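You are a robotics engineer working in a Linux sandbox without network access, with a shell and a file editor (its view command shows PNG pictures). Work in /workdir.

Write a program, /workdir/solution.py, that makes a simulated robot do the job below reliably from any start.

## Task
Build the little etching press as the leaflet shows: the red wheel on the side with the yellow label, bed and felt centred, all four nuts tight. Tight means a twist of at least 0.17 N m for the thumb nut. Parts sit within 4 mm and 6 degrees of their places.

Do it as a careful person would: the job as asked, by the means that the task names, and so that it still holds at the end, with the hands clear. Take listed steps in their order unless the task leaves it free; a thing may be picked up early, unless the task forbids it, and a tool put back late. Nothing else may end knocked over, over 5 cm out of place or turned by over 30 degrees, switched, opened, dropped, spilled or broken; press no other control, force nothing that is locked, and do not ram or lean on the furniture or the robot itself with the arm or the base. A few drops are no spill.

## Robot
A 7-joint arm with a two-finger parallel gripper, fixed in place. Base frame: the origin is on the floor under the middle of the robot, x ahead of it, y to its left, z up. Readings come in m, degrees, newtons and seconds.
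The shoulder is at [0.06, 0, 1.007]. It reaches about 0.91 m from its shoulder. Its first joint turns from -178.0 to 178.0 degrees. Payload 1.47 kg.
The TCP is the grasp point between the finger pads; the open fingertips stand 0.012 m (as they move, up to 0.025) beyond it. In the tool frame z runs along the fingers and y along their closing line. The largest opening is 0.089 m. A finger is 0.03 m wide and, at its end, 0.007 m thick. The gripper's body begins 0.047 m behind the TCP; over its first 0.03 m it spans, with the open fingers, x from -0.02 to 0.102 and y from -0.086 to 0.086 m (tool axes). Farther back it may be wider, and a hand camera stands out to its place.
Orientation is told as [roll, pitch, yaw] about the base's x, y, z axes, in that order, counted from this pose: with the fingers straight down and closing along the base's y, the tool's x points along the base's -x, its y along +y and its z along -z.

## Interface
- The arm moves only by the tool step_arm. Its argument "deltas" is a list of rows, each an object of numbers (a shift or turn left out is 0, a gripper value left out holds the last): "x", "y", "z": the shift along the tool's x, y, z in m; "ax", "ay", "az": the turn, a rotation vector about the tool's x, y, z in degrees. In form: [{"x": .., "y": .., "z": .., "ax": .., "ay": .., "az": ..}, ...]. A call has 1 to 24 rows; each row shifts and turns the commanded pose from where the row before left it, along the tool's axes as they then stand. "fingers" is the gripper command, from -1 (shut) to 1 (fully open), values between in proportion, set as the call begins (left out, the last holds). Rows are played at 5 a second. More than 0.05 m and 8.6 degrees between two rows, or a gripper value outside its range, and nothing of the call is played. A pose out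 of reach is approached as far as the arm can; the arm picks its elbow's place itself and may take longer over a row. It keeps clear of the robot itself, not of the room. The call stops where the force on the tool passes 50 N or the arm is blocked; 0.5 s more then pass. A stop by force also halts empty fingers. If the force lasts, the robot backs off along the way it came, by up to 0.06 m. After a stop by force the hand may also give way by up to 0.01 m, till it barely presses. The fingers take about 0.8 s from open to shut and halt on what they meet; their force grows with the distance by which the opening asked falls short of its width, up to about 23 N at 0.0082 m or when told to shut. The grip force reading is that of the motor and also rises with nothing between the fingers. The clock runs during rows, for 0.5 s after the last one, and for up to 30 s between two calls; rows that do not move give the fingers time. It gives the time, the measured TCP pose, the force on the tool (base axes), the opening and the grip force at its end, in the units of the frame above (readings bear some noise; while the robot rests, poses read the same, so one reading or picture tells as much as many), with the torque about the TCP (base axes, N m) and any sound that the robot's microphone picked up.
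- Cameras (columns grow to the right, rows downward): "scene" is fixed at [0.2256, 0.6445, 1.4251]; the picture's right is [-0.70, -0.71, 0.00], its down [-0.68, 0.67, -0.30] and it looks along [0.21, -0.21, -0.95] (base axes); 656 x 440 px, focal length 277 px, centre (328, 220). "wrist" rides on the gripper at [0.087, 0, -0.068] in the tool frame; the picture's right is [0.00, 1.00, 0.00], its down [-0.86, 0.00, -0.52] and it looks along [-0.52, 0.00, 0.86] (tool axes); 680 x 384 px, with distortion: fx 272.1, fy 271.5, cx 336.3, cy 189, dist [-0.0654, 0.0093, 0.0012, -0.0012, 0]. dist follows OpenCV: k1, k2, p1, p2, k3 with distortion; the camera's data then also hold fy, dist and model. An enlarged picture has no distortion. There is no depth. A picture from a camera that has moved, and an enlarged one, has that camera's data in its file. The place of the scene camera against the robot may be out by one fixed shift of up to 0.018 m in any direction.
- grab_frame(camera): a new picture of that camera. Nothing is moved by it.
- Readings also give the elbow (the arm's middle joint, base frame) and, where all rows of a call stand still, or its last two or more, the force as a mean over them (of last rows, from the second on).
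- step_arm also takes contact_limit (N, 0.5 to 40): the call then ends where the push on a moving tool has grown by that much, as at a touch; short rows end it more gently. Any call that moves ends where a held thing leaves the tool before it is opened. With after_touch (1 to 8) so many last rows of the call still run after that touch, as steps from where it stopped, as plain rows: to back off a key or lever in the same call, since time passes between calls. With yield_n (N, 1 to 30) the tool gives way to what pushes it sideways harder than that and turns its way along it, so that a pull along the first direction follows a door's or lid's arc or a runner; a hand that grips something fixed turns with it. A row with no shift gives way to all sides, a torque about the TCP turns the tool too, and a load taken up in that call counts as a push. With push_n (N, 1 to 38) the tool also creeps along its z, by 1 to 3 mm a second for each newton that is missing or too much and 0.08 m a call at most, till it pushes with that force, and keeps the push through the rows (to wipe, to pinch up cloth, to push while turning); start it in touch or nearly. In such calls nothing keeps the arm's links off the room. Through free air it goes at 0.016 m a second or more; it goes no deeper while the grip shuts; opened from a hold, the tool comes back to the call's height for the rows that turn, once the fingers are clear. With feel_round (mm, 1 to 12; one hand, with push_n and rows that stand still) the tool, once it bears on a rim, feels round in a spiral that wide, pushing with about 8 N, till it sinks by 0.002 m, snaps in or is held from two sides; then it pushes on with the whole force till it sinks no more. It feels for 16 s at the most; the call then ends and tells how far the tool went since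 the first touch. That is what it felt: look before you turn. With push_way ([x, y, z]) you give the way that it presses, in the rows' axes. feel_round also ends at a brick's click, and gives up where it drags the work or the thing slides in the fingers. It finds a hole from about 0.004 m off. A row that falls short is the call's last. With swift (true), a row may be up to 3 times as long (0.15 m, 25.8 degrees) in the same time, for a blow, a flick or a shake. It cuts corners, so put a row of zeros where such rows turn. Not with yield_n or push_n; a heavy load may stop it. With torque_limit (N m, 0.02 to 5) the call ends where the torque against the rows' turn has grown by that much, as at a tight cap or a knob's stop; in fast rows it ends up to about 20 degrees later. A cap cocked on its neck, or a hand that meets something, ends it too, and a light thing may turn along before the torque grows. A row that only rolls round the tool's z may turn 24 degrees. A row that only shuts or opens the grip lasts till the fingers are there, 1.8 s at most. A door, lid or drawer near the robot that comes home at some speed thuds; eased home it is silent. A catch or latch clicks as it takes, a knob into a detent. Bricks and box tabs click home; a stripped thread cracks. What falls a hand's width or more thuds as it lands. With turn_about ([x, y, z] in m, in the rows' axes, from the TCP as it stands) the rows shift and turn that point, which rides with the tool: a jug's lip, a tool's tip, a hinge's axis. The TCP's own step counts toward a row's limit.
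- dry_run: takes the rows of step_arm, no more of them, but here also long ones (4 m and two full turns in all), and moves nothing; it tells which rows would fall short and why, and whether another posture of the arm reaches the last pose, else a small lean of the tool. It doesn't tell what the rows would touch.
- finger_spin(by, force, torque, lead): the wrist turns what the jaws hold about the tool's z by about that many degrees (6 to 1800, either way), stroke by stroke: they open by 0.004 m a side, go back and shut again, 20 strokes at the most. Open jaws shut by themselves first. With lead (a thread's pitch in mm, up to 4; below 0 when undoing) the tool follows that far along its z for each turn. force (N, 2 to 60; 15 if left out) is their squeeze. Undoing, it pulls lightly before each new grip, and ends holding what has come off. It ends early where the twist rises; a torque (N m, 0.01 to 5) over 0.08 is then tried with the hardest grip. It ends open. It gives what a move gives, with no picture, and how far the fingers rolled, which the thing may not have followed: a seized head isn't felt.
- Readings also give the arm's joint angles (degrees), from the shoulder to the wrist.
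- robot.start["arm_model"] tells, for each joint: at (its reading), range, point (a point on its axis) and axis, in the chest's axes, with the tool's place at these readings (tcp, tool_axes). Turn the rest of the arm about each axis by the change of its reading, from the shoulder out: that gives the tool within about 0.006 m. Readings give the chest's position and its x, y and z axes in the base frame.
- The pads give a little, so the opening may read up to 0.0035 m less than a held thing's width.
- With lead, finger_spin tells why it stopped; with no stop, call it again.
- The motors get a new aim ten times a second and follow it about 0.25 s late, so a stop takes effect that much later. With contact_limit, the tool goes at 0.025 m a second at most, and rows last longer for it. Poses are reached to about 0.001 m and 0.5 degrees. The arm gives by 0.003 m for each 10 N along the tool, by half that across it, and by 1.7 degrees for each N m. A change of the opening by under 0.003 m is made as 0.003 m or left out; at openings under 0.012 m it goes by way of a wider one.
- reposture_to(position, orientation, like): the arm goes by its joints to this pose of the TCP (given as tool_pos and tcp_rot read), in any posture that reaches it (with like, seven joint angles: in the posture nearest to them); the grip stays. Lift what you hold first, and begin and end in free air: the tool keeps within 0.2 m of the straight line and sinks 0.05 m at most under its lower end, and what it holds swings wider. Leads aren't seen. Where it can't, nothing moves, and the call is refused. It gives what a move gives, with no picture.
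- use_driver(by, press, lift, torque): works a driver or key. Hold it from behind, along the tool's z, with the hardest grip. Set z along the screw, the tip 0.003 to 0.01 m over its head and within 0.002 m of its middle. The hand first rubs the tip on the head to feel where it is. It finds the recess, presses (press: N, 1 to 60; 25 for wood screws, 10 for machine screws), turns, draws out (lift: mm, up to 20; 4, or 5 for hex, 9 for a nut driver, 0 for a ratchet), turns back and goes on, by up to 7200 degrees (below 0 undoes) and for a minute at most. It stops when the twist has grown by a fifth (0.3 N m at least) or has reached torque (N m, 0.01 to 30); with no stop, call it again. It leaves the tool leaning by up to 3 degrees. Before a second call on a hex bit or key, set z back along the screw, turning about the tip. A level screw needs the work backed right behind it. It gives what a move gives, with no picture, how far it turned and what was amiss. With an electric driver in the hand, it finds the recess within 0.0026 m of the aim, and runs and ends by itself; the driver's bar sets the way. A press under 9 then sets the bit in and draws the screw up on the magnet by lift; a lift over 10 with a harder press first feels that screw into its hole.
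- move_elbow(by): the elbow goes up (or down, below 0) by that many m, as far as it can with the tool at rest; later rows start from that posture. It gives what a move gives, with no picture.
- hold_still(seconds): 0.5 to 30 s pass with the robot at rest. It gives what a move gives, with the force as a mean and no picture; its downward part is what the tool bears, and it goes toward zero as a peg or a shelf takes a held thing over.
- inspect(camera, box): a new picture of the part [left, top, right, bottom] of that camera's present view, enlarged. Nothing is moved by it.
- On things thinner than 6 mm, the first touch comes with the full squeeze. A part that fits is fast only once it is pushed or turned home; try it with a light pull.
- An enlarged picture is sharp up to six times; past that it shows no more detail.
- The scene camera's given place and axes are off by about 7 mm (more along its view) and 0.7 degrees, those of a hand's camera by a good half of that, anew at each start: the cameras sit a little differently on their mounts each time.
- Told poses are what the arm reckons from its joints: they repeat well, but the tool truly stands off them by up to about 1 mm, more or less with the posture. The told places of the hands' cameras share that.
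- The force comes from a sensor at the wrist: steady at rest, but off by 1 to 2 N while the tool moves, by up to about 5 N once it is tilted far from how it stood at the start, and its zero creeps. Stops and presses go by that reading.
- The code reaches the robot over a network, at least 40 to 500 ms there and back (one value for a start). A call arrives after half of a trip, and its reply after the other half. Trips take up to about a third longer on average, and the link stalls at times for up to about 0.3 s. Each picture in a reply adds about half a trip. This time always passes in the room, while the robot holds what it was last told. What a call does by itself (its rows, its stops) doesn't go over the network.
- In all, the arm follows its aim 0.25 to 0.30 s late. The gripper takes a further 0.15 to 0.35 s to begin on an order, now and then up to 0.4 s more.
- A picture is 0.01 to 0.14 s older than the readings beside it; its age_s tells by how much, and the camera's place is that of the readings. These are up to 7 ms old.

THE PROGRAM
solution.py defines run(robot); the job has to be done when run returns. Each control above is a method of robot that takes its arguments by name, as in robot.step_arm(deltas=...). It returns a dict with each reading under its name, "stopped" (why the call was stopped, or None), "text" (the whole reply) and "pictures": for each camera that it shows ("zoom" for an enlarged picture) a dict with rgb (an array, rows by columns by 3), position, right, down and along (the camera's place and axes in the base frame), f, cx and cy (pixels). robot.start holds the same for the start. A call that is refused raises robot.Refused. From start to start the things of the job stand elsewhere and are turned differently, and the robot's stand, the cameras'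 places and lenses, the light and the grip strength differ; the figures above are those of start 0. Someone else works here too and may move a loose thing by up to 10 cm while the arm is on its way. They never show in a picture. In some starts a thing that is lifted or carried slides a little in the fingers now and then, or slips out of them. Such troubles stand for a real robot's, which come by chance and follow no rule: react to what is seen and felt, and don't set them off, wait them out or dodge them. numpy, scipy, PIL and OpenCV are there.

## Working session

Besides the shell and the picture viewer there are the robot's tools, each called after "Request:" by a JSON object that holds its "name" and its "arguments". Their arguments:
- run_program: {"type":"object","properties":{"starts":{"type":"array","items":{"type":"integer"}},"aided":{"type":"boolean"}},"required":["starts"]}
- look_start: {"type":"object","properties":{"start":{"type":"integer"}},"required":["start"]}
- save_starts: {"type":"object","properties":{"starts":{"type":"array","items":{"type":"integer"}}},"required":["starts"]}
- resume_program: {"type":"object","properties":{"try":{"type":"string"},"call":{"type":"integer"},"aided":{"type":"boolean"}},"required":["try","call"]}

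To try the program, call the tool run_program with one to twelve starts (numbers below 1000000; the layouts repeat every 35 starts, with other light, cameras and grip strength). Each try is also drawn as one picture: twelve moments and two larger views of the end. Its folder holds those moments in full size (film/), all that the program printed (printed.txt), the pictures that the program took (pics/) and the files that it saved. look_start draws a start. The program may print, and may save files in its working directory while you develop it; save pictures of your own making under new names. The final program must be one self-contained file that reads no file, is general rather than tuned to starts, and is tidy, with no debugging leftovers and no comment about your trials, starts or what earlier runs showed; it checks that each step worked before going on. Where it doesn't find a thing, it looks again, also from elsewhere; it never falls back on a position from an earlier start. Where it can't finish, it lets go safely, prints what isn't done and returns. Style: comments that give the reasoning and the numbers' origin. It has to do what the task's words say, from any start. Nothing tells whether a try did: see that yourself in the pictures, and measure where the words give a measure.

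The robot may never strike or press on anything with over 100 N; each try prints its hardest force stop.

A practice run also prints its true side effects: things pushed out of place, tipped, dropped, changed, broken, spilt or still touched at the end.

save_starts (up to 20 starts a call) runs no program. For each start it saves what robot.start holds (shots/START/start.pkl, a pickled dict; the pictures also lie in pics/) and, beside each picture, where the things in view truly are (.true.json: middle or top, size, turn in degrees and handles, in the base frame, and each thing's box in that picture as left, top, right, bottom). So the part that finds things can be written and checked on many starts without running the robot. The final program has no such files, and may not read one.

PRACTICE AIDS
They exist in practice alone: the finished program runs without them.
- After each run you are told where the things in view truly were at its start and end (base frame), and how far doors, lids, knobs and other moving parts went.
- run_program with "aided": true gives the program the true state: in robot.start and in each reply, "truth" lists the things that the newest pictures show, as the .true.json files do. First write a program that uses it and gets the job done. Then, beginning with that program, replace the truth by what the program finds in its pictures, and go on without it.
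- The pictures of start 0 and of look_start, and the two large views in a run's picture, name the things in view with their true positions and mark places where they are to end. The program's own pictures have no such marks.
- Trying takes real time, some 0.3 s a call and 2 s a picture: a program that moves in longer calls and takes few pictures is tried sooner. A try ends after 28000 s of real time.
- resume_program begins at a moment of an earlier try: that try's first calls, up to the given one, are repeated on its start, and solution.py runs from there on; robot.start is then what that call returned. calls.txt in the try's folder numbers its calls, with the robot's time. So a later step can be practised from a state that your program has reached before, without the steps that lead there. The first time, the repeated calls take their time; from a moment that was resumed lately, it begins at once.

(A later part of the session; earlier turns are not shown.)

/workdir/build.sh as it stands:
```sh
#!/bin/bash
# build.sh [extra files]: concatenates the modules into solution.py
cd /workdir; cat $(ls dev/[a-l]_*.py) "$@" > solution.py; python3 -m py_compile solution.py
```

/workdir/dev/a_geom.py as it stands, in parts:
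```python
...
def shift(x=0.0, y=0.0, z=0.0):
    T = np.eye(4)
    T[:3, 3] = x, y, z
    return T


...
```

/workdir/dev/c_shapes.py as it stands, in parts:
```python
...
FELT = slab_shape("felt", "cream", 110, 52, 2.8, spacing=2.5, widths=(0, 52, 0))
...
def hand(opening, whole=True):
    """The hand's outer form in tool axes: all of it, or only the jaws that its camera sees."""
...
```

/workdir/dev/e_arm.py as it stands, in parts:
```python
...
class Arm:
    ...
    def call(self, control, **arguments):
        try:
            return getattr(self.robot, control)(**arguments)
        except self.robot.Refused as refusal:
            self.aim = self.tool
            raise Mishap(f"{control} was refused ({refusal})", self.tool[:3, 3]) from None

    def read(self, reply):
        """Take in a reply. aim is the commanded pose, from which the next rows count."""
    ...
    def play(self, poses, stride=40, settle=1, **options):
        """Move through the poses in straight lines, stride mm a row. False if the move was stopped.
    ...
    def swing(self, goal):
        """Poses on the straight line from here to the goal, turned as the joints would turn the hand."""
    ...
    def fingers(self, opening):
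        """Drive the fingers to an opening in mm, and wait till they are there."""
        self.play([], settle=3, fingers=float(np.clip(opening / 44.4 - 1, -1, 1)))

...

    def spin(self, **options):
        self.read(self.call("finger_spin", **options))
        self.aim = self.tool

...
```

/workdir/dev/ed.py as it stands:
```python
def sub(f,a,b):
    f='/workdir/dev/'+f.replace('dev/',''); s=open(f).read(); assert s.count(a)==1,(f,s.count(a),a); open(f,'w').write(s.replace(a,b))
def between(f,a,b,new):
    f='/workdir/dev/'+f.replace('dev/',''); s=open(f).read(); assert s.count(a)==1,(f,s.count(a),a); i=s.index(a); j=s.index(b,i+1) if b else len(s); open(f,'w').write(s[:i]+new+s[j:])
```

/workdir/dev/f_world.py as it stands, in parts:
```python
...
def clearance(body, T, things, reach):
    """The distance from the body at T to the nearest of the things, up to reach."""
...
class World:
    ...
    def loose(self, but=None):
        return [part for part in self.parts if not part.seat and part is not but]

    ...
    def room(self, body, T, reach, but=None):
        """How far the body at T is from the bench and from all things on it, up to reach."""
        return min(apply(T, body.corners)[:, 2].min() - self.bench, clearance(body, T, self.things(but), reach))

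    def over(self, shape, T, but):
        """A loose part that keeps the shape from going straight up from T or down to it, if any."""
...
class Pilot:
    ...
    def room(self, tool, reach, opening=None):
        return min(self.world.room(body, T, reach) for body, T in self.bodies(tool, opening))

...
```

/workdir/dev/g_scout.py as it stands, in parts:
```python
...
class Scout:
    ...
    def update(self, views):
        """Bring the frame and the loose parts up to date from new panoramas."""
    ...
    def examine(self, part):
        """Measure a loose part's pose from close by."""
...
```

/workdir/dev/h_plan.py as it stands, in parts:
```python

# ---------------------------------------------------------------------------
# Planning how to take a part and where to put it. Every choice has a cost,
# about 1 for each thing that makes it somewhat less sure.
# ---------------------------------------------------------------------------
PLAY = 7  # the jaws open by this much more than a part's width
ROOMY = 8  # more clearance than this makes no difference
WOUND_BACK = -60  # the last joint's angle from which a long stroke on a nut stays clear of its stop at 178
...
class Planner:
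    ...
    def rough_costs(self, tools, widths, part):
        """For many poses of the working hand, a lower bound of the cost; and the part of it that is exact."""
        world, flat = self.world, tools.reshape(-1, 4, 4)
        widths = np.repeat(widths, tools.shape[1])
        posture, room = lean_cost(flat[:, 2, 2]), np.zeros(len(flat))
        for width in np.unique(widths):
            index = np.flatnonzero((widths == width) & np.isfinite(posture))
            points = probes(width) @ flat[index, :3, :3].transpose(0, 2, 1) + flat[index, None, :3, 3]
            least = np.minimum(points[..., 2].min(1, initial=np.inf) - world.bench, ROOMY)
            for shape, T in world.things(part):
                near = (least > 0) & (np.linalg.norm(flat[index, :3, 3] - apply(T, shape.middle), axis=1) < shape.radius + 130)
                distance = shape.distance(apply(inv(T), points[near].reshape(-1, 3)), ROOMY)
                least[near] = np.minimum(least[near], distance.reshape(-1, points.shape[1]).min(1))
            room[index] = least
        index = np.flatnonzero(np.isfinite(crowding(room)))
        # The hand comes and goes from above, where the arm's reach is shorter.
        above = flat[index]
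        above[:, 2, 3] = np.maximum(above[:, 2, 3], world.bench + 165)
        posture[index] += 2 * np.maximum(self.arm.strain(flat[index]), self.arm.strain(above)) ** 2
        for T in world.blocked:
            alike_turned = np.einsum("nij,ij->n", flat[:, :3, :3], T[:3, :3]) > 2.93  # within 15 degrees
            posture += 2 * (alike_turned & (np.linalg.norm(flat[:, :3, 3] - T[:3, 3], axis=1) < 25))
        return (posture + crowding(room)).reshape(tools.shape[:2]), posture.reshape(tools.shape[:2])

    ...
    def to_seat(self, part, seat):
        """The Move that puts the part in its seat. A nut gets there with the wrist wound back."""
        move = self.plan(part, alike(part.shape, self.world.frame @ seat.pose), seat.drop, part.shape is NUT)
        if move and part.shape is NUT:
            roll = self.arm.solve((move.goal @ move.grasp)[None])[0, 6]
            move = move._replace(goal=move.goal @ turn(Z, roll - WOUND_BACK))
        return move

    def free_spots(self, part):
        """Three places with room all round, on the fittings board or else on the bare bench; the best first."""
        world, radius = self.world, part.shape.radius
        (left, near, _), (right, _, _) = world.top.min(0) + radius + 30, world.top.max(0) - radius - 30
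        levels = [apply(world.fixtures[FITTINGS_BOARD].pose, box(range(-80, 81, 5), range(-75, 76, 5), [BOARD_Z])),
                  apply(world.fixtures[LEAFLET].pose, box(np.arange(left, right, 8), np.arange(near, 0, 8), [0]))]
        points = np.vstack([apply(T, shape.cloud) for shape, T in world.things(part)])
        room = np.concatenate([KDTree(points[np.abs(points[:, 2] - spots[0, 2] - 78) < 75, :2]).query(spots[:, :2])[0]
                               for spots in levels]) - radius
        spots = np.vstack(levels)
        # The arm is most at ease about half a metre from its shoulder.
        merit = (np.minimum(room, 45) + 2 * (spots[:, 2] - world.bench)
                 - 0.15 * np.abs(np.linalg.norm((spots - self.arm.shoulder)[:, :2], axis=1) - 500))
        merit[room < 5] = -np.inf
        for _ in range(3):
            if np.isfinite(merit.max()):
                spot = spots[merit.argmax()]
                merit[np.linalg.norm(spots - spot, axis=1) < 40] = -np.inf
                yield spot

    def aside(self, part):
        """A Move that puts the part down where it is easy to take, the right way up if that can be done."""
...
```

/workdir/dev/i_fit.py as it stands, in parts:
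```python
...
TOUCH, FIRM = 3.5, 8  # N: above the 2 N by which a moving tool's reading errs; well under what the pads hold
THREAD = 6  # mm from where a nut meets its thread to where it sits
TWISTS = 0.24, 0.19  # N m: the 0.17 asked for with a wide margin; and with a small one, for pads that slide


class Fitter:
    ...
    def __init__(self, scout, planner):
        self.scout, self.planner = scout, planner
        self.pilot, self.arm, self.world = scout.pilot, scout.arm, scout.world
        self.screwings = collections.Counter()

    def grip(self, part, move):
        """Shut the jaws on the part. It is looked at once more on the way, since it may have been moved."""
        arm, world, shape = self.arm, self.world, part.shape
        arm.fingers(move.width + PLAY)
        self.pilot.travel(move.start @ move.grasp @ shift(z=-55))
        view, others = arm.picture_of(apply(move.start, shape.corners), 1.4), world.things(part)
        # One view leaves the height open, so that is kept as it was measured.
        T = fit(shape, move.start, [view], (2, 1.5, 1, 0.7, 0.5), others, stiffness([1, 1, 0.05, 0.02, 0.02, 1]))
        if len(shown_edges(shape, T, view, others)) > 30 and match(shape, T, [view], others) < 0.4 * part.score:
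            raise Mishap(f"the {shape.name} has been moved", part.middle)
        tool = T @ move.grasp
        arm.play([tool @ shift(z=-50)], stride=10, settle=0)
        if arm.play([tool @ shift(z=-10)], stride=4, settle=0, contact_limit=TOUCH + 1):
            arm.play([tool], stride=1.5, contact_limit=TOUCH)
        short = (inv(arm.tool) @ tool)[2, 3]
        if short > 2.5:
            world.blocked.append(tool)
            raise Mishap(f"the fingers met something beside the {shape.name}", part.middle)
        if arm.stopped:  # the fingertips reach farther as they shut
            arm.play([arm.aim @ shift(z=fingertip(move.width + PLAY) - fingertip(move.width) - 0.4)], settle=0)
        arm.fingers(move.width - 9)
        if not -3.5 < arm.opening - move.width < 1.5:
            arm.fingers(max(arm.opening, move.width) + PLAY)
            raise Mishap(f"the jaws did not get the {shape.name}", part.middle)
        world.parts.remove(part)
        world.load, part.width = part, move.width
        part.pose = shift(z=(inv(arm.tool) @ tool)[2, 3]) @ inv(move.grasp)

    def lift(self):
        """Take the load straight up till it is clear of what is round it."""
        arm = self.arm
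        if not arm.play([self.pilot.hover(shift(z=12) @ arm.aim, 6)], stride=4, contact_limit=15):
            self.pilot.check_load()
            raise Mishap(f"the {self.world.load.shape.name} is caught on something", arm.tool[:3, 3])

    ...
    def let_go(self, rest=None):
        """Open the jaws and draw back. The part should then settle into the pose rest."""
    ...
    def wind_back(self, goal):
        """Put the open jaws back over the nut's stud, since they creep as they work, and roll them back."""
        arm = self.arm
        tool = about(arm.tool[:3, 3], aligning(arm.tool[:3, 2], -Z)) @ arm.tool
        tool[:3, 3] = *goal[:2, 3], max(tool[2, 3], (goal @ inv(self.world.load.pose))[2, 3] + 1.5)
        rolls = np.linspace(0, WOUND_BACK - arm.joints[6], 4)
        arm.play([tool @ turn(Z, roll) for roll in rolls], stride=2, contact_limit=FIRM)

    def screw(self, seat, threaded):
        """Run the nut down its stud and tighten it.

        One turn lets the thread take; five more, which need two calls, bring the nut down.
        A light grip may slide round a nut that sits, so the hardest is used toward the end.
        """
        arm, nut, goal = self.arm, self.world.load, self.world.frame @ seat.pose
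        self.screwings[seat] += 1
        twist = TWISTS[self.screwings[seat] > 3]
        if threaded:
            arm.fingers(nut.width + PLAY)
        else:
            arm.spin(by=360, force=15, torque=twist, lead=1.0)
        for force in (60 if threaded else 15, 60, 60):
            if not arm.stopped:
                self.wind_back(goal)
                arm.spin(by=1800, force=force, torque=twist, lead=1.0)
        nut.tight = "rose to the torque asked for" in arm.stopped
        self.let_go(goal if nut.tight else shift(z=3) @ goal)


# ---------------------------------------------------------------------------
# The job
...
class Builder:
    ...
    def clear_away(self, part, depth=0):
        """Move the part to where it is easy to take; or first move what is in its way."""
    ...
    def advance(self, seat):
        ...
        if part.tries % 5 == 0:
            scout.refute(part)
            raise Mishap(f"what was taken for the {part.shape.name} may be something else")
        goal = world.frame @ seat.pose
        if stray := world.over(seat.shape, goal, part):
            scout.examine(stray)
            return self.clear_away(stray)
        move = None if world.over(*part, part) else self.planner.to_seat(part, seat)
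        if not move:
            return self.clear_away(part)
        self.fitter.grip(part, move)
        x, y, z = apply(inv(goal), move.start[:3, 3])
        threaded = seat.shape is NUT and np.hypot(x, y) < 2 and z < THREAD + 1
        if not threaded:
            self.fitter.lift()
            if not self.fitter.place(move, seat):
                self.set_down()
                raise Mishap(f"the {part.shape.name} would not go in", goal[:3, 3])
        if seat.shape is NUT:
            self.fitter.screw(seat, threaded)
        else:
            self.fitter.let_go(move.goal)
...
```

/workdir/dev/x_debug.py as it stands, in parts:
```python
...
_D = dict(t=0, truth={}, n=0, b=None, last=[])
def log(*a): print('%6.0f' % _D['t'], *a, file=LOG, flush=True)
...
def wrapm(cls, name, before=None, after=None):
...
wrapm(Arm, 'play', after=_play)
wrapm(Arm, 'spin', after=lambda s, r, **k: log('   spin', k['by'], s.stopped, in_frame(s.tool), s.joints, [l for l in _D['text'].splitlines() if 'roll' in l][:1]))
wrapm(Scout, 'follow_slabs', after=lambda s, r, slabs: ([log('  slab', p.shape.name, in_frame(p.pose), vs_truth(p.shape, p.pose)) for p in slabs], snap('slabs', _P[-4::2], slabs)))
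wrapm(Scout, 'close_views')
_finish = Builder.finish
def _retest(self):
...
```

View /workdir/runs/017_start19/o015_ex_felt.jpg

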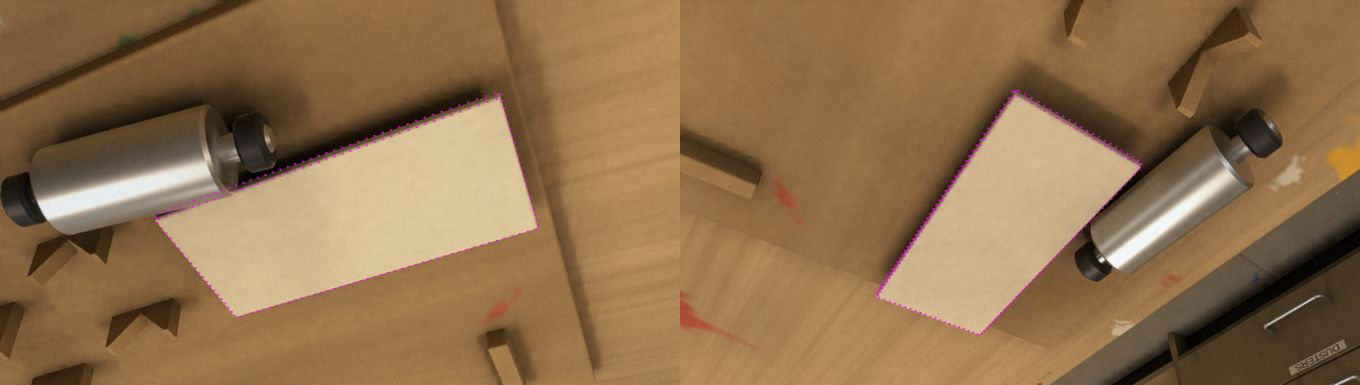

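```bash
cd /workdir && python3 - <<'EOF'
exec(open('dev/ed.py').read())
between('dev/i_fit.py','    def screw(self, seat, threaded):','''

# ---------------------------------------------------------------------------
# The job''','''    def screw(self, seat, threaded):
        """Run the nut down its stud and tighten it.

        One turn lets the thread take; five more, which need two calls, bring the nut down.
        Weak pads slide at little over 0.2 N m, and that is not felt as a stop. So the twist
        asked for comes down toward the 0.17 that counts as tight, and a last short stroke
        adds what margin the pads allow.
        """
        arm, nut, goal = self.arm, self.world.load, self.world.frame @ seat.pose
        if threaded:
            arm.fingers(nut.width + PLAY)
        else:
            arm.spin(by=360, force=15, torque=0.2, lead=PITCH)
        for force, twist in ((60 if threaded else 15, 0.2), (60, 0.2), (60, 0.185), (60, 0.175)):
            if not arm.stopped:
                self.wind_back(goal)
                arm.spin(by=1800, force=force, torque=twist, lead=PITCH)
        nut.tight = "rose to the torque asked for" in arm.stopped
        if nut.tight:
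            arm.spin(by=30, force=60, torque=0.25, lead=PITCH)
        self.let_go(goal if nut.tight else shift(z=3) @ goal)
''')
sub('dev/i_fit.py','''TWISTS = 0.24, 0.19  # N m: the 0.17 asked for with a wide margin; and with a small one, for pads that slide
''','')
sub('dev/i_fit.py','''THREAD = 6  # mm from where a nut meets its thread to where it sits''','''THREAD, PITCH = 6, 1.0  # mm from where a nut meets its thread to where it sits; the pitch of M6''')
sub('dev/i_fit.py','''        self.screwings = collections.Counter()
''','')
sub('dev/i_fit.py','''        if arm.play([tool @ shift(z=-10)], stride=4, settle=0, contact_limit=TOUCH + 1):
            arm.play([tool], stride=1.5, contact_limit=TOUCH)
''','''        # Felt on a flat top gives the pads hardly a millimetre, so there they go on till they touch.
        beyond = 1.5 * (shape is FELT and world.room(hand(move.width), tool, 2, part) < 1.5)
        if arm.play([tool @ shift(z=-10)], stride=4, settle=0, contact_limit=TOUCH + 1):
            arm.play([tool @ shift(z=beyond)], stride=1.5, contact_limit=TOUCH)
''')
sub('dev/i_fit.py','''        if not move:
            return self.clear_away(part)
''','''        if not move:
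            if other := self.planner.hindrance(part, seat):
                other.tries += 1
                scout.examine(other)
            return self.clear_away(other or part)
''')
sub('dev/h_plan.py','''    def free_spots(self, part):''','''    def hindrance(self, part, seat):
        """A loose neighbour that can be put aside, and without which the part could go straight to its seat."""
        for other in self.world.loose(part):
            if other.tries < 2 and clearance(*part, [other], 40) < 40 and not self.world.over(*other, other):
                without = copy.copy(self.world)
                without.parts = [p for p in without.parts if p is not other]
                if not without.over(*part, part) and Planner(self.arm, without).to_seat(part, seat) and self.aside(other):
                    return other
        return None

    def free_spots(self, part):''')
sub('dev/h_plan.py','''        # The hand comes and goes from above, where the arm's reach is shorter.
        above = flat[index]
''','''        # The hand comes and goes from behind and above, where the arm's reach is shorter.
        above = flat[index] @ shift(z=-APPROACH)
''')
sub('dev/h_plan.py','''ROOMY = 8 ''','''APPROACH = 55  # the hand comes in along its fingers from this far back
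ROOMY = 8 ''')
sub('dev/i_fit.py','shift(z=-55))','shift(z=-APPROACH))')
sub('dev/i_fit.py','shift(z=-50)]','shift(z=5 - APPROACH)]')
sub('dev/e_arm.py','''    def spin(self, **options):''','''    def raise_elbow(self):
        """Bring the elbow back up if it has swung out to the side, where it might sweep the leaflet over."""
        if abs(np.prod(np.sin(np.radians(self.joints[1:3])))) > 0.6:
            self.read(self.call("move_elbow", by=0.3))

    def spin(self, **options):''')
sub('dev/f_world.py','''        arm = self.arm
        path = arm.swing(goal)
''','''        arm = self.arm
        arm.raise_elbow()
        path = arm.swing(goal)
''')
sub('dev/x_debug.py','''wrapm(Scout, 'close_views')''','''wrapm(Scout, 'close_views')
wrapm(Arm, 'raise_elbow', before=lambda s: _D.update(j=s.joints), after=lambda s, r: s.joints is _D['j'] or log('   ELBOW joints ', _D['j'], s.joints, s.stopped))''')
sub('dev/x_debug.py',"log('   spin', k['by'],","log('   spin', k['by'], k['torque'],")
EOF
./build.sh dev/x_debug.py; awk '$2+0>575 && $2+0<625' runs/017_start19/calls.txt | head -5; grep -n "" runs/017_start19/calls.txt | sed -n '1,3p;195,235p' | cut -c1-100
```

```text
247 575.2 s step_arm
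248 580.6 s step_arm
249 581.6 s step_arm
250 582.7 s step_arm
251 583.7 s step_arm
1:1 5.6 s step_arm
2:2 8.2 s step_arm
3:3 8.5 s inspect
195:195 473.9 s step_arm
196:196 476.0 s step_arm
197:197 481.9 s step_arm
198:198 487.5 s step_arm
199:199 487.8 s inspect
200:200 489.5 s step_arm
201:201 490.8 s hold_still
202:202 492.2 s step_arm
203:203 494.1 s step_arm
204:204 496.3 s step_arm
205:205 497.4 s step_arm
206:206 499.2 s step_arm
207:207 503.6 s step_arm
208:208 503.9 s inspect
209:209 509.7 s step_arm
210:210 511.2 s step_arm
211:211 511.5 s inspect
212:212 515.4 s step_arm
213:213 520.8 s step_arm
214:214 521.1 s inspect
215:215 522.3 s step_arm
216:216 525.2 s step_arm
217:217 527.6 s step_arm
218:218 529.7 s step_arm
219:219 531.5 s step_arm
220:220 533.6 s step_arm
221:221 539.1 s step_arm
222:222 539.5 s inspect
223:223 540.0 s inspect
224:224 540.5 s inspect
225:225 541.0 s inspect
226:226 541.4 s inspect
227:227 541.9 s inspect
228:228 546.4 s step_arm
229:229 546.7 s inspect
230:230 547.1 s inspect
231:231 547.6 s inspect
232:232 548.1 s inspect
233:233 548.6 s inspect
234:234 549.0 s inspect
235:235 553.5 s step_arm
```

```bash
cd /workdir && cat > solution.py <<'EOF'
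def run(robot):
    print(robot.start["joint angles"], robot.start["elbow"], robot.start["tool_pos"])
    r = robot.step_arm(deltas=[dict(z=-0.0)])
    for k in range(2):
        r = robot.move_elbow(by=0.3)
        print(r["text"])
EOF
```

```text
(no output)
```

Request:
{"name": "resume_program", "arguments": {"try": "runs/017_start19", "call": 262, "aided": true}}

```text
start 19: the program ran to its end; ended at 608 s after 3 calls; force stops 0; side effects: none; picture: runs/018_start19/film.png
truly, at the start (base frame, m): press frame middle [0.32, 0.519, 0.795], turned -41.0 degrees; drive roller middle [0.168, 0.59, 0.778], turned -41.0 degrees; press bed middle [0.141, 0.739, 0.76], turned -41.0 degrees; felt pad middle [0.05, 0.679, 0.758], turned -41.0 degrees; top roller middle [0.057, 0.613, 0.761], turned -138.0 degrees; brass bearing middle [0.393, 0.274, 0.756], turned 105.0 degrees; pressure block middle [0.449, 0.391, 0.756], turned 153.0 degrees; yoke bar middle [0.477, 0.41, 0.761], turned -45.0 degrees; brass bearing middle [0.448, 0.344, 0.756], turned -45.0 degrees; pressure block middle [0.544, 0.143, 0.748], turned -76.0 degrees; yoke bar middle [0.552, 0.335, 0.761], turned -45.0 degrees; thumb nut middle [0.373, 0.37, 0.755], turned 15.0 degrees; thumb nut middle [0.408, 0.32, 0.755], turned -118.0 degrees; thumb nut middle [0.427, 0.247, 0.755], turned 65.0 degrees; thumb nut middle [0.626, 0.248, 0.747], turned 66.0 degrees; fittings board middle [0.465, 0.323, 0.748], turned -45.0 degrees
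truly, at the end (base frame, m): press frame middle [0.32, 0.519, 0.795], turned -41.0 degrees; drive roller middle [0.314, 0.511, 0.774], turned -41.0 degrees; press bed middle [0.321, 0.518, 0.79], turned -40.0 degrees; felt pad middle [0.514, 0.269, 0.749], turned -180.0 degrees; top roller middle [0.058, 0.614, 0.761], turned -138.0 degrees; brass bearing middle [0.297, 0.491, 0.77], turned 139.0 degrees; pressure block middle [0.449, 0.391, 0.756], turned 153.0 degrees; yoke bar middle [0.477, 0.41, 0.761], turned -45.0 degrees; brass bearing middle [0.345, 0.547, 0.77], turned -41.0 degrees; pressure block middle [0.544, 0.143, 0.748], turned -76.0 degrees; yoke bar middle [0.552, 0.335, 0.761], turned -45.0 degrees; thumb nut middle [0.373, 0.37, 0.755], turned 15.0 degrees; thumb nut middle [0.408, 0.32, 0.755], turned -118.0 degrees; thumb nut middle [0.427, 0.247, 0.755], turned 65.0 degrees; thumb nut middle [0.626, 0.248, 0.747], turned 66.0 degrees; fittings board middle [0.465, 0.323, 0.748], turned -45.0 degrees
[81.5, 85.2, -116.3, 92.8, 83.2, 115.7, -60.0] [0.1489, 0.2799, 1.055] [0.5375, 0.2625, 0.9659]
t: 606.5
tool_pos: [0.538, 0.2626, 0.9658]
tcp_rot: [0.0, 0.1, -134.0]
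force: [-0.1, -0.2, -0.6]
moment: [0.01, 0.0, 0.01]
grip_width: 0.089
finger_force: 0.1
joint angles: [72.3, 21.3, -50.9, 98.4, 17.6, 68.7, -29.2]
elbow: [0.141, 0.1179, 1.268]
out of reach, approached as far as the arm can: row 1
chest position: [-0.0001, 0.0001, 1.0071]
chest axes: [[1.0, 0.0, 0.0], [0.0, 1.0, 0.0], [0.0, 0.0, 1.0]]
t: 607.8
tool_pos: [0.5375, 0.263, 0.9657]
tcp_rot: [0.0, 0.1, -134.1]
force: [-0.2, 0.3, -0.6]
moment: [-0.06, -0.03, 0.0]
grip_width: 0.089
finger_force: 0.1
joint angles: [61.1, 17.6, -37.0, 98.7, 11.4, 67.4, -24.9]
elbow: [0.15, 0.0971, 1.2739]
out of reach, approached as far as the arm can: row 1
chest position: [-0.0001, 0.0001, 1.0071]
chest axes: [[1.0, 0.0, 0.0], [0.0, 1.0, 0.0], [0.0, 0.0, 1.0]]
```

```bash
cd /workdir && ./build.sh dev/x_debug.py && python3 -c "import ast;ast.parse(open('solution.py').read())"
```

```text
(no output)
```

Request:
{"name": "run_program", "arguments": {"starts": [15,54,35,41,48,49,52,44], "aided": true}}

```text
start 15: the program ran to its end; ended at 1837 s after 526 calls; force stops 0; side effects: none; picture: runs/019_start15/film.png
truly, at the start (base frame, m): press frame middle [0.303, 0.425, 0.795], turned -60.0 degrees; drive roller middle [0.167, 0.523, 0.778], turned -43.0 degrees; press bed middle [0.145, 0.673, 0.76], turned -43.0 degrees; felt pad middle [0.052, 0.616, 0.758], turned -43.0 degrees; top roller middle [0.058, 0.553, 0.761], turned -132.0 degrees; brass bearing middle [0.412, 0.31, 0.756], turned -45.0 degrees; pressure block middle [0.505, 0.256, 0.756], turned 152.0 degrees; yoke bar middle [0.477, 0.339, 0.761], turned -45.0 degrees; brass bearing middle [0.448, 0.273, 0.756], turned -45.0 degrees; pressure block middle [0.612, 0.181, 0.748],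 turned 61.0 degrees; yoke bar middle [0.552, 0.264, 0.761], turned -45.0 degrees; thumb nut middle [0.348, 0.267, 0.755], turned 164.0 degrees; thumb nut middle [0.402, 0.228, 0.755], turned -45.0 degrees; thumb nut middle [0.454, 0.206, 0.755], turned 140.0 degrees; thumb nut middle [0.516, 0.199, 0.755], turned 18.0 degrees; fittings board middle [0.465, 0.252, 0.748], turned -45.0 degrees
truly, at the end (base frame, m): press frame middle [0.303, 0.425, 0.795], turned -61.0 degrees; drive roller middle [0.294, 0.42, 0.774], turned -61.0 degrees; press bed middle [0.303, 0.424, 0.79], turned -60.0 degrees; felt pad middle [0.303, 0.426, 0.794], turned -60.0 degrees; top roller middle [0.304, 0.425, 0.809], turned 120.0 degrees; pressure block middle [0.336, 0.443, 0.824], turned 119.0 degrees; yoke bar middle [0.335, 0.443, 0.837], turned -61.0 degrees; brass bearing middle [0.271, 0.407, 0.77], turned 119.0 degrees; pressure block middle [0.271, 0.407, 0.824], turned 120.0 degrees; yoke bar middle [0.271, 0.407, 0.837], turned -61.0 degrees; thumb nut middle [0.349, 0.42, 0.849], turned -59.0 degrees; thumb nut middle [0.258, 0.43, 0.849], turned 31.0 degrees; thumb nut middle [0.284, 0.383, 0.849], turned -157.0 degrees; thumb nut middle [0.322, 0.467, 0.849], turned 80.0 degrees; press leaflet middle [0.454, 0.581, 0.873], turned -45.0 degrees; roller board middle [0.12, 0.601, 0.756], turned -43.0 degrees
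The press is built.

start 54: the program ran to its end; ended at 2240 s after 697 calls; force stops 0; side effects: none; picture: runs/019_start54/film.png
truly, at the start (base frame, m): press frame middle [0.32, 0.519, 0.795], turned -41.0 degrees; drive roller middle [0.168, 0.59, 0.778], turned -41.0 degrees; press bed middle [0.141, 0.739, 0.76], turned -41.0 degrees; felt pad middle [0.05, 0.679, 0.758], turned -41.0 degrees; top roller middle [0.057, 0.613, 0.761], turned -138.0 degrees; brass bearing middle [0.393, 0.274, 0.756], turned 105.0 degrees; pressure block middle [0.449, 0.391, 0.756], turned 153.0 degrees; yoke bar middle [0.477, 0.41, 0.761], turned -45.0 degrees; brass bearing middle [0.448, 0.344, 0.756], turned -45.0 degrees; pressure block middle [0.544, 0.143, 0.748], turned -76.0 degrees; yoke bar middle [0.552, 0.335, 0.761], turned -45.0 degrees; thumb nut middle [0.373, 0.37, 0.755], turned 15.0 degrees; thumb nut middle [0.408, 0.32, 0.755], turned -118.0 degrees; thumb nut middle [0.427, 0.247, 0.755], turned 65.0 degrees; thumb nut middle [0.626, 0.248, 0.747], turned 66.0 degrees; fittings board middle [0.465, 0.323, 0.748], turned -45.0 degrees
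truly, at the end (base frame, m): press frame middle [0.321, 0.519, 0.795], turned -41.0 degrees; drive roller middle [0.314, 0.511, 0.774], turned -41.0 degrees; press bed middle [0.319, 0.52, 0.79], turned 139.0 degrees; felt pad middle [0.322, 0.52, 0.794], turned -40.0 degrees; top roller middle [0.32, 0.519, 0.809], turned 140.0 degrees; brass bearing middle [0.345, 0.548, 0.77], turned -41.0 degrees; pressure block middle [0.345, 0.548, 0.824], turned 140.0 degrees; yoke bar middle [0.345, 0.548, 0.837], turned -40.0 degrees; pressure block middle [0.297, 0.491, 0.824], turned -40.0 degrees; yoke bar middle [0.296, 0.491, 0.837], turned -40.0 degrees; thumb nut middle [0.365, 0.53, 0.849], turned 147.0 degrees; thumb nut middle [0.276, 0.509, 0.849], turned 2.0 degrees; thumb nut middle [0.317, 0.474, 0.849], turned -178.0 degrees; thumb nut middle [0.324, 0.565, 0.849], turned 163.0 degrees; press leaflet middle [0.461, 0.651, 0.873], turned -45.0 degrees; fittings board middle [0.465, 0.323, 0.748], turned -45.0 degrees
Looking again: the jaws did not get the bearing.
Looking again: the top roller slipped from the jaws.
Looking again: the thumb nut slipped from the jaws.
The press is built.

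start 35: the program ran to its end; ended at 1055 s after 553 calls; force stops 0; side effects: none; picture: runs/019_start35/film.png
truly, at the start (base frame, m): press frame middle [0.364, 0.51, 0.795], turned 133.0 degrees; drive roller middle [0.233, 0.589, 0.778], turned -45.0 degrees; press bed middle [0.217, 0.74, 0.76], turned -45.0 degrees; felt pad middle [0.131, 0.7, 0.758], turned -62.0 degrees; top roller middle [0.144, 0.613, 0.761], turned -31.0 degrees; brass bearing middle [0.46, 0.431, 0.748], turned -36.0 degrees; pressure block middle [0.486, 0.374, 0.756], turned -68.0 degrees; yoke bar middle [0.547, 0.41, 0.761], turned -45.0 degrees; brass bearing middle [0.519, 0.344, 0.756], turned -45.0 degrees; pressure block middle [0.628, 0.199, 0.748], turned -163.0 degrees; yoke bar middle [0.622, 0.335, 0.761], turned -45.0 degrees; thumb nut middle [0.434, 0.336, 0.755], turned -45.0 degrees; thumb nut middle [0.467, 0.278, 0.755], turned 97.0 degrees; thumb nut middle [0.514, 0.249, 0.755], turned -4.0 degrees; thumb nut middle [0.586, 0.224, 0.755], turned 79.0 degrees; fittings board middle [0.535, 0.323, 0.748], turned -45.0 degrees
truly, at the end (base frame, m): press frame middle [0.364, 0.511, 0.795], turned 133.0 degrees; drive roller middle [0.371, 0.516, 0.774], turned 133.0 degrees; press bed middle [0.363, 0.511, 0.79], turned -47.0 degrees; felt pad middle [0.363, 0.511, 0.794], turned 133.0 degrees; top roller middle [0.363, 0.511, 0.809], turned -47.0 degrees; brass bearing middle [0.336, 0.485, 0.77], turned -47.0 degrees; pressure block middle [0.486, 0.374, 0.756], turned -68.0 degrees; yoke bar middle [0.547, 0.41, 0.761], turned -45.0 degrees; brass bearing middle [0.391, 0.536, 0.77], turned 133.0 degrees; pressure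 block middle [0.628, 0.199, 0.748], turned -163.0 degrees; yoke bar middle [0.622, 0.335, 0.761], turned -45.0 degrees; thumb nut middle [0.434, 0.336, 0.755], turned -45.0 degrees; thumb nut middle [0.467, 0.278, 0.755], turned 97.0 degrees; thumb nut middle [0.514, 0.249, 0.755], turned -4.0 degrees; thumb nut middle [0.586, 0.224, 0.755], turned 79.0 degrees; fittings board middle [0.535, 0.323, 0.748], turned -45.0 degrees
Looking again: the bearing slipped from the jaws.
Looking again: the felt would not go in.
Looking again: what was taken for the felt may be something else.
Looking again: a felt is missing.
Looking again: a felt is missing.

start 41: the program ran to its end; ended at 775 s after 450 calls; force stops 0; side effects: none; picture: runs/019_start41/film.png
truly, at the start (base frame, m): press frame middle [0.371, 0.429, 0.795], turned -45.0 degrees; drive roller middle [0.19, 0.465, 0.778], turned -48.0 degrees; press bed middle [0.182, 0.617, 0.76], turned -48.0 degrees; felt pad middle [0.084, 0.569, 0.758], turned -48.0 degrees; top roller middle [0.146, 0.501, 0.77], turned -48.0 degrees; brass bearing middle [0.343, 0.265, 0.748], turned -166.0 degrees; pressure block middle [0.537, 0.228, 0.756], turned -152.0 degrees; yoke bar middle [0.512, 0.304, 0.761], turned -45.0 degrees; brass bearing middle [0.484, 0.237, 0.756], turned -45.0 degrees; pressure block middle [0.582, 0.088, 0.748], turned -152.0 degrees; yoke bar middle [0.587, 0.229, 0.761], turned -45.0 degrees; thumb nut middle [0.485, 0.165, 0.755], turned -40.0 degrees; thumb nut middle [0.455, 0.199, 0.755], turned 84.0 degrees; thumb nut middle [0.411, 0.311, 0.752], turned 41.0 degrees; thumb nut middle [0.643, 0.106, 0.747], turned 127.0 degrees; roller board middle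 [0.15, 0.548, 0.756], turned -48.0 degrees
truly, at the end (base frame, m): press frame middle [0.371, 0.429, 0.795], turned -44.0 degrees; drive roller middle [0.364, 0.422, 0.774], turned -44.0 degrees; press bed middle [0.371, 0.43, 0.79], turned -44.0 degrees; felt pad middle [0.253, 0.515, 0.762], turned -8.0 degrees; top roller middle [0.2, 0.477, 0.761], turned -48.0 degrees; brass bearing middle [0.397, 0.456, 0.77], turned 136.0 degrees; pressure block middle [0.537, 0.228, 0.756], turned -152.0 degrees; yoke bar middle [0.512, 0.304, 0.761], turned -45.0 degrees; brass bearing middle [0.345, 0.403, 0.77], turned -44.0 degrees; pressure block middle [0.582, 0.088, 0.748], turned -152.0 degrees; yoke bar middle [0.587, 0.229, 0.761], turned -45.0 degrees; thumb nut middle [0.485, 0.165, 0.755], turned -40.0 degrees; thumb nut middle [0.455, 0.199, 0.755], turned 84.0 degrees; thumb nut middle [0.411, 0.311, 0.752], turned 41.0 degrees; thumb nut middle [0.643, 0.106, 0.747], turned 127.0 degrees; press leaflet middle [0.497, 0.535, 0.873], turned -45.0 degrees
Looking again: no place was found for the felt.
Looking again: no place was found for the felt.
Looking again: no place was found for the felt.
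Looking again: no place was found for the felt.
Looking again: no place was found for the felt.
Looking again: no place was found for the felt.
Looking again: no place was found for the felt.
Looking again: no place was found for the felt.
Looking again: no place was found for the felt.
Looking again: the felt slipped from the jaws.

start 48: the program ran to its end; ended at 2091 s after 612 calls; force stops 0; side effects: none; picture: runs/019_start48/film.png
truly, at the start (base frame, m): press frame middle [0.307, 0.486, 0.795], turned -43.0 degrees; drive roller middle [0.129, 0.478, 0.762], turned -145.0 degrees; press bed middle [0.111, 0.705, 0.76], turned -45.0 degrees; felt pad middle [0.02, 0.652, 0.773], turned -49.0 degrees; top roller middle [0.028, 0.572, 0.761], turned -45.0 degrees; brass bearing middle [0.347, 0.346, 0.756], turned 11.0 degrees; pressure block middle [0.506, 0.386, 0.748], turned -8.0 degrees; yoke bar middle [0.441, 0.375, 0.761], turned -45.0 degrees; brass bearing middle [0.42, 0.317, 0.756], turned 84.0 degrees; pressure block middle [0.579, 0.178, 0.748], turned -22.0 degrees; yoke bar middle [0.516, 0.3, 0.761], turned -45.0 degrees; thumb nut middle [0.268, 0.329, 0.747], turned -142.0 degrees; thumb nut middle [0.334, 0.281, 0.755], turned 27.0 degrees; thumb nut middle [0.405, 0.225, 0.755], turned -45.0 degrees; thumb nut middle [0.48, 0.133, 0.747], turned -69.0 degrees; press leaflet middle [0.385, 0.644, 0.873], turned -45.0 degrees
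truly, at the end (base frame, m): press frame middle [0.307, 0.486, 0.795], turned -43.0 degrees; drive roller middle [0.3, 0.478, 0.774], turned -43.0 degrees; press bed middle [0.307, 0.486, 0.79], turned -44.0 degrees; felt pad middle [0.305, 0.486, 0.794], turned 136.0 degrees; top roller middle [0.307, 0.487, 0.809], turned -43.0 degrees; brass bearing middle [0.332, 0.513, 0.77], turned -43.0 degrees; pressure block middle [0.282, 0.459, 0.824], turned -43.0 degrees; yoke bar middle [0.332, 0.513, 0.837], turned -43.0 degrees; pressure block middle [0.332, 0.513, 0.824], turned 137.0 degrees; yoke bar middle [0.281, 0.459, 0.837], turned -43.0 degrees; thumb nut middle [0.352, 0.494, 0.849], turned -86.0 degrees; thumb nut middle [0.262, 0.477, 0.849], turned 75.0 degrees; thumb nut middle [0.301, 0.44, 0.849], turned -12.0 degrees; thumb nut middle [0.313, 0.531, 0.849], turned 117.0 degrees; press leaflet middle [0.385, 0.644, 0.873], turned -45.0 degrees; fittings board middle [0.429, 0.288, 0.748], turned -45.0 degrees
The press is built.

start 49: the program ran to its end; ended at 1956 s after 617 calls; force stops 0; side effects: none; picture: runs/019_start49/film.png
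truly, at the start (base frame, m): press frame middle [0.376, 0.501, 0.795], turned 47.0 degrees; drive roller middle [0.231, 0.559, 0.778], turned -45.0 degrees; press bed middle [0.214, 0.71, 0.76], turned -45.0 degrees; felt pad middle [0.119, 0.656, 0.758], turned -45.0 degrees; top roller middle [0.184, 0.592, 0.77], turned -45.0 degrees; brass bearing middle [0.472, 0.275, 0.756], turned 63.0 degrees; pressure block middle [0.584, 0.327, 0.756], turned -135.0 degrees; yoke bar middle [0.547, 0.41, 0.761], turned -45.0 degrees; brass bearing middle [0.613, 0.408, 0.751], turned -41.0 degrees; pressure block middle [0.725, 0.268, 0.748], turned -24.0 degrees; yoke bar middle [0.622, 0.335, 0.761], turned -45.0 degrees; thumb nut middle [0.377, 0.369, 0.747], turned 88.0 degrees; thumb nut middle [0.505, 0.334, 0.755], turned 118.0 degrees; thumb nut middle [0.511, 0.26, 0.755], turned -45.0 degrees; thumb nut middle [0.731, 0.382, 0.747], turned -78.0 degrees
truly, at the end (base frame, m): press frame middle [0.376, 0.501, 0.795], turned 47.0 degrees; drive roller middle [0.384, 0.493, 0.774], turned 47.0 degrees; press bed middle [0.376, 0.501, 0.79], turned -133.0 degrees; felt pad middle [0.376, 0.5, 0.794], turned -133.0 degrees; top roller middle [0.376, 0.501, 0.809], turned 47.0 degrees; pressure block middle [0.349, 0.525, 0.824], turned -133.0 degrees; yoke bar middle [0.348, 0.525, 0.837], turned 48.0 degrees; brass bearing middle [0.403, 0.475, 0.77], turned -133.0 degrees; pressure block middle [0.403, 0.476, 0.824], turned 47.0 degrees; yoke bar middle [0.403, 0.475, 0.837], turned -132.0 degrees; thumb nut middle [0.367, 0.545, 0.849], turned 56.0 degrees; thumb nut middle [0.385, 0.456, 0.849], turned 56.0 degrees; thumb nut middle [0.421, 0.495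, 0.849], turned 73.0 degrees; thumb nut middle [0.33, 0.506, 0.849], turned 10.0 degrees; press leaflet middle [0.525, 0.652, 0.873], turned -45.0 degrees; fittings board middle [0.535, 0.323, 0.748], turned -45.0 degrees
Looking again: the jaws did not get the pressure block.
The press is built.

start 52: the program ran to its end; ended at 1863 s after 539 calls; force stops 0; side effects: none; picture: runs/019_start52/film.png
truly, at the start (base frame, m): press frame middle [0.489, 0.479, 0.795], turned -26.0 degrees; drive roller middle [0.339, 0.554, 0.778], turned -45.0 degrees; press bed middle [0.323, 0.705, 0.76], turned -45.0 degrees; felt pad middle [0.228, 0.652, 0.758], turned -45.0 degrees; top roller middle [0.293, 0.587, 0.77], turned -45.0 degrees; brass bearing middle [0.581, 0.374, 0.756], turned -68.0 degrees; pressure block middle [0.692, 0.276, 0.756], turned -140.0 degrees; yoke bar middle [0.653, 0.375, 0.761], turned -45.0 degrees; brass bearing middle [0.625, 0.308, 0.756], turned -45.0 degrees; pressure block middle [0.755, 0.143, 0.748], turned -161.0 degrees; yoke bar middle [0.728, 0.3, 0.761], turned -45.0 degrees; thumb nut middle [0.558, 0.336, 0.755], turned -54.0 degrees; thumb nut middle [0.528, 0.287, 0.755], turned -92.0 degrees; thumb nut middle [0.624, 0.213, 0.755], turned -107.0 degrees; thumb nut middle [0.787, 0.231, 0.747], turned 38.0 degrees; roller board middle [0.295, 0.634, 0.756], turned -45.0 degrees
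truly, at the end (base frame, m): press frame middle [0.489, 0.479, 0.795], turned -26.0 degrees; drive roller middle [0.484, 0.469, 0.774], turned -26.0 degrees; press bed middle [0.489, 0.478, 0.79], turned 154.0 degrees; felt pad middle [0.489, 0.482, 0.794], turned 157.0 degrees; top roller middle [0.489, 0.481, 0.809], turned -25.0 degrees; pressure block middle [0.505, 0.513, 0.825], turned 154.0 degrees; yoke bar middle [0.504, 0.512, 0.837], turned -26.0 degrees; brass bearing middle [0.473, 0.446, 0.77], turned -26.0 degrees; pressure block middle [0.473, 0.446, 0.824], turned 154.0 degrees; yoke bar middle [0.473, 0.446, 0.837], turned -26.0 degrees; thumb nut middle [0.529, 0.501, 0.849], turned 6.0 degrees; thumb nut middle [0.448, 0.457, 0.849], turned -36.0 degrees; thumb nut middle [0.497, 0.434, 0.849], turned -48.0 degrees; thumb nut middle [0.48, 0.524, 0.849], turned 114.0 degrees; press leaflet middle [0.645, 0.609, 0.873], turned -45.0 degrees; fittings board middle [0.641, 0.288, 0.748], turned -45.0 degrees
The press is built.

start 44: the program ran to its end; ended at 1950 s after 608 calls; force stops 0; side effects: none; picture: runs/019_start44/film.png
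truly, at the start (base frame, m): press frame middle [0.329, 0.526, 0.795], turned -41.0 degrees; drive roller middle [0.171, 0.586, 0.778], turned -43.0 degrees; press bed middle [0.151, 0.737, 0.76], turned -43.0 degrees; felt pad middle [0.107, 0.634, 0.798], turned 133.0 degrees; top roller middle [0.107, 0.64, 0.761], turned -41.0 degrees; brass bearing middle [0.305, 0.366, 0.748], turned -17.0 degrees; pressure block middle [0.494, 0.295, 0.756], turned 22.0 degrees; yoke bar middle [0.477, 0.41, 0.761], turned -45.0 degrees; brass bearing middle [0.448, 0.344, 0.756], turned -45.0 degrees; pressure block middle [0.63, 0.384, 0.748], turned 87.0 degrees; yoke bar middle [0.552, 0.335, 0.761], turned -45.0 degrees; thumb nut middle [0.366, 0.37, 0.755], turned -62.0 degrees; thumb nut middle [0.402, 0.298, 0.755], turned -45.0 degrees; thumb nut middle [0.44, 0.26, 0.755], turned -45.0 degrees; thumb nut middle [0.498, 0.218, 0.755], turned -10.0 degrees; fittings board middle [0.465, 0.323, 0.748], turned -45.0 degrees
truly, at the end (base frame, m): press frame middle [0.329, 0.526, 0.795], turned -41.0 degrees; drive roller middle [0.323, 0.519, 0.774], turned -42.0 degrees; press bed middle [0.33, 0.526, 0.79], turned 138.0 degrees; felt pad middle [0.331, 0.526, 0.794], turned 139.0 degrees; top roller middle [0.33, 0.527, 0.809], turned -42.0 degrees; brass bearing middle [0.354, 0.554, 0.77], turned 139.0 degrees; pressure block middle [0.354, 0.554, 0.824], turned 139.0 degrees; yoke bar middle [0.353, 0.553, 0.837], turned -41.0 degrees; brass bearing middle [0.305, 0.498, 0.77], turned 139.0 degrees; pressure block middle [0.305, 0.498, 0.824], turned 138.0 degrees; yoke bar middle [0.305, 0.498, 0.837], turned -41.0 degrees; thumb nut middle [0.374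, 0.536, 0.849], turned 22.0 degrees; thumb nut middle [0.284, 0.516, 0.849], turned 41.0 degrees; thumb nut middle [0.325, 0.48, 0.849], turned 28.0 degrees; thumb nut middle [0.333, 0.572, 0.849], turned 66.0 degrees; fittings board middle [0.465, 0.323, 0.748], turned -45.0 degrees
Not done: centring the felt.
```

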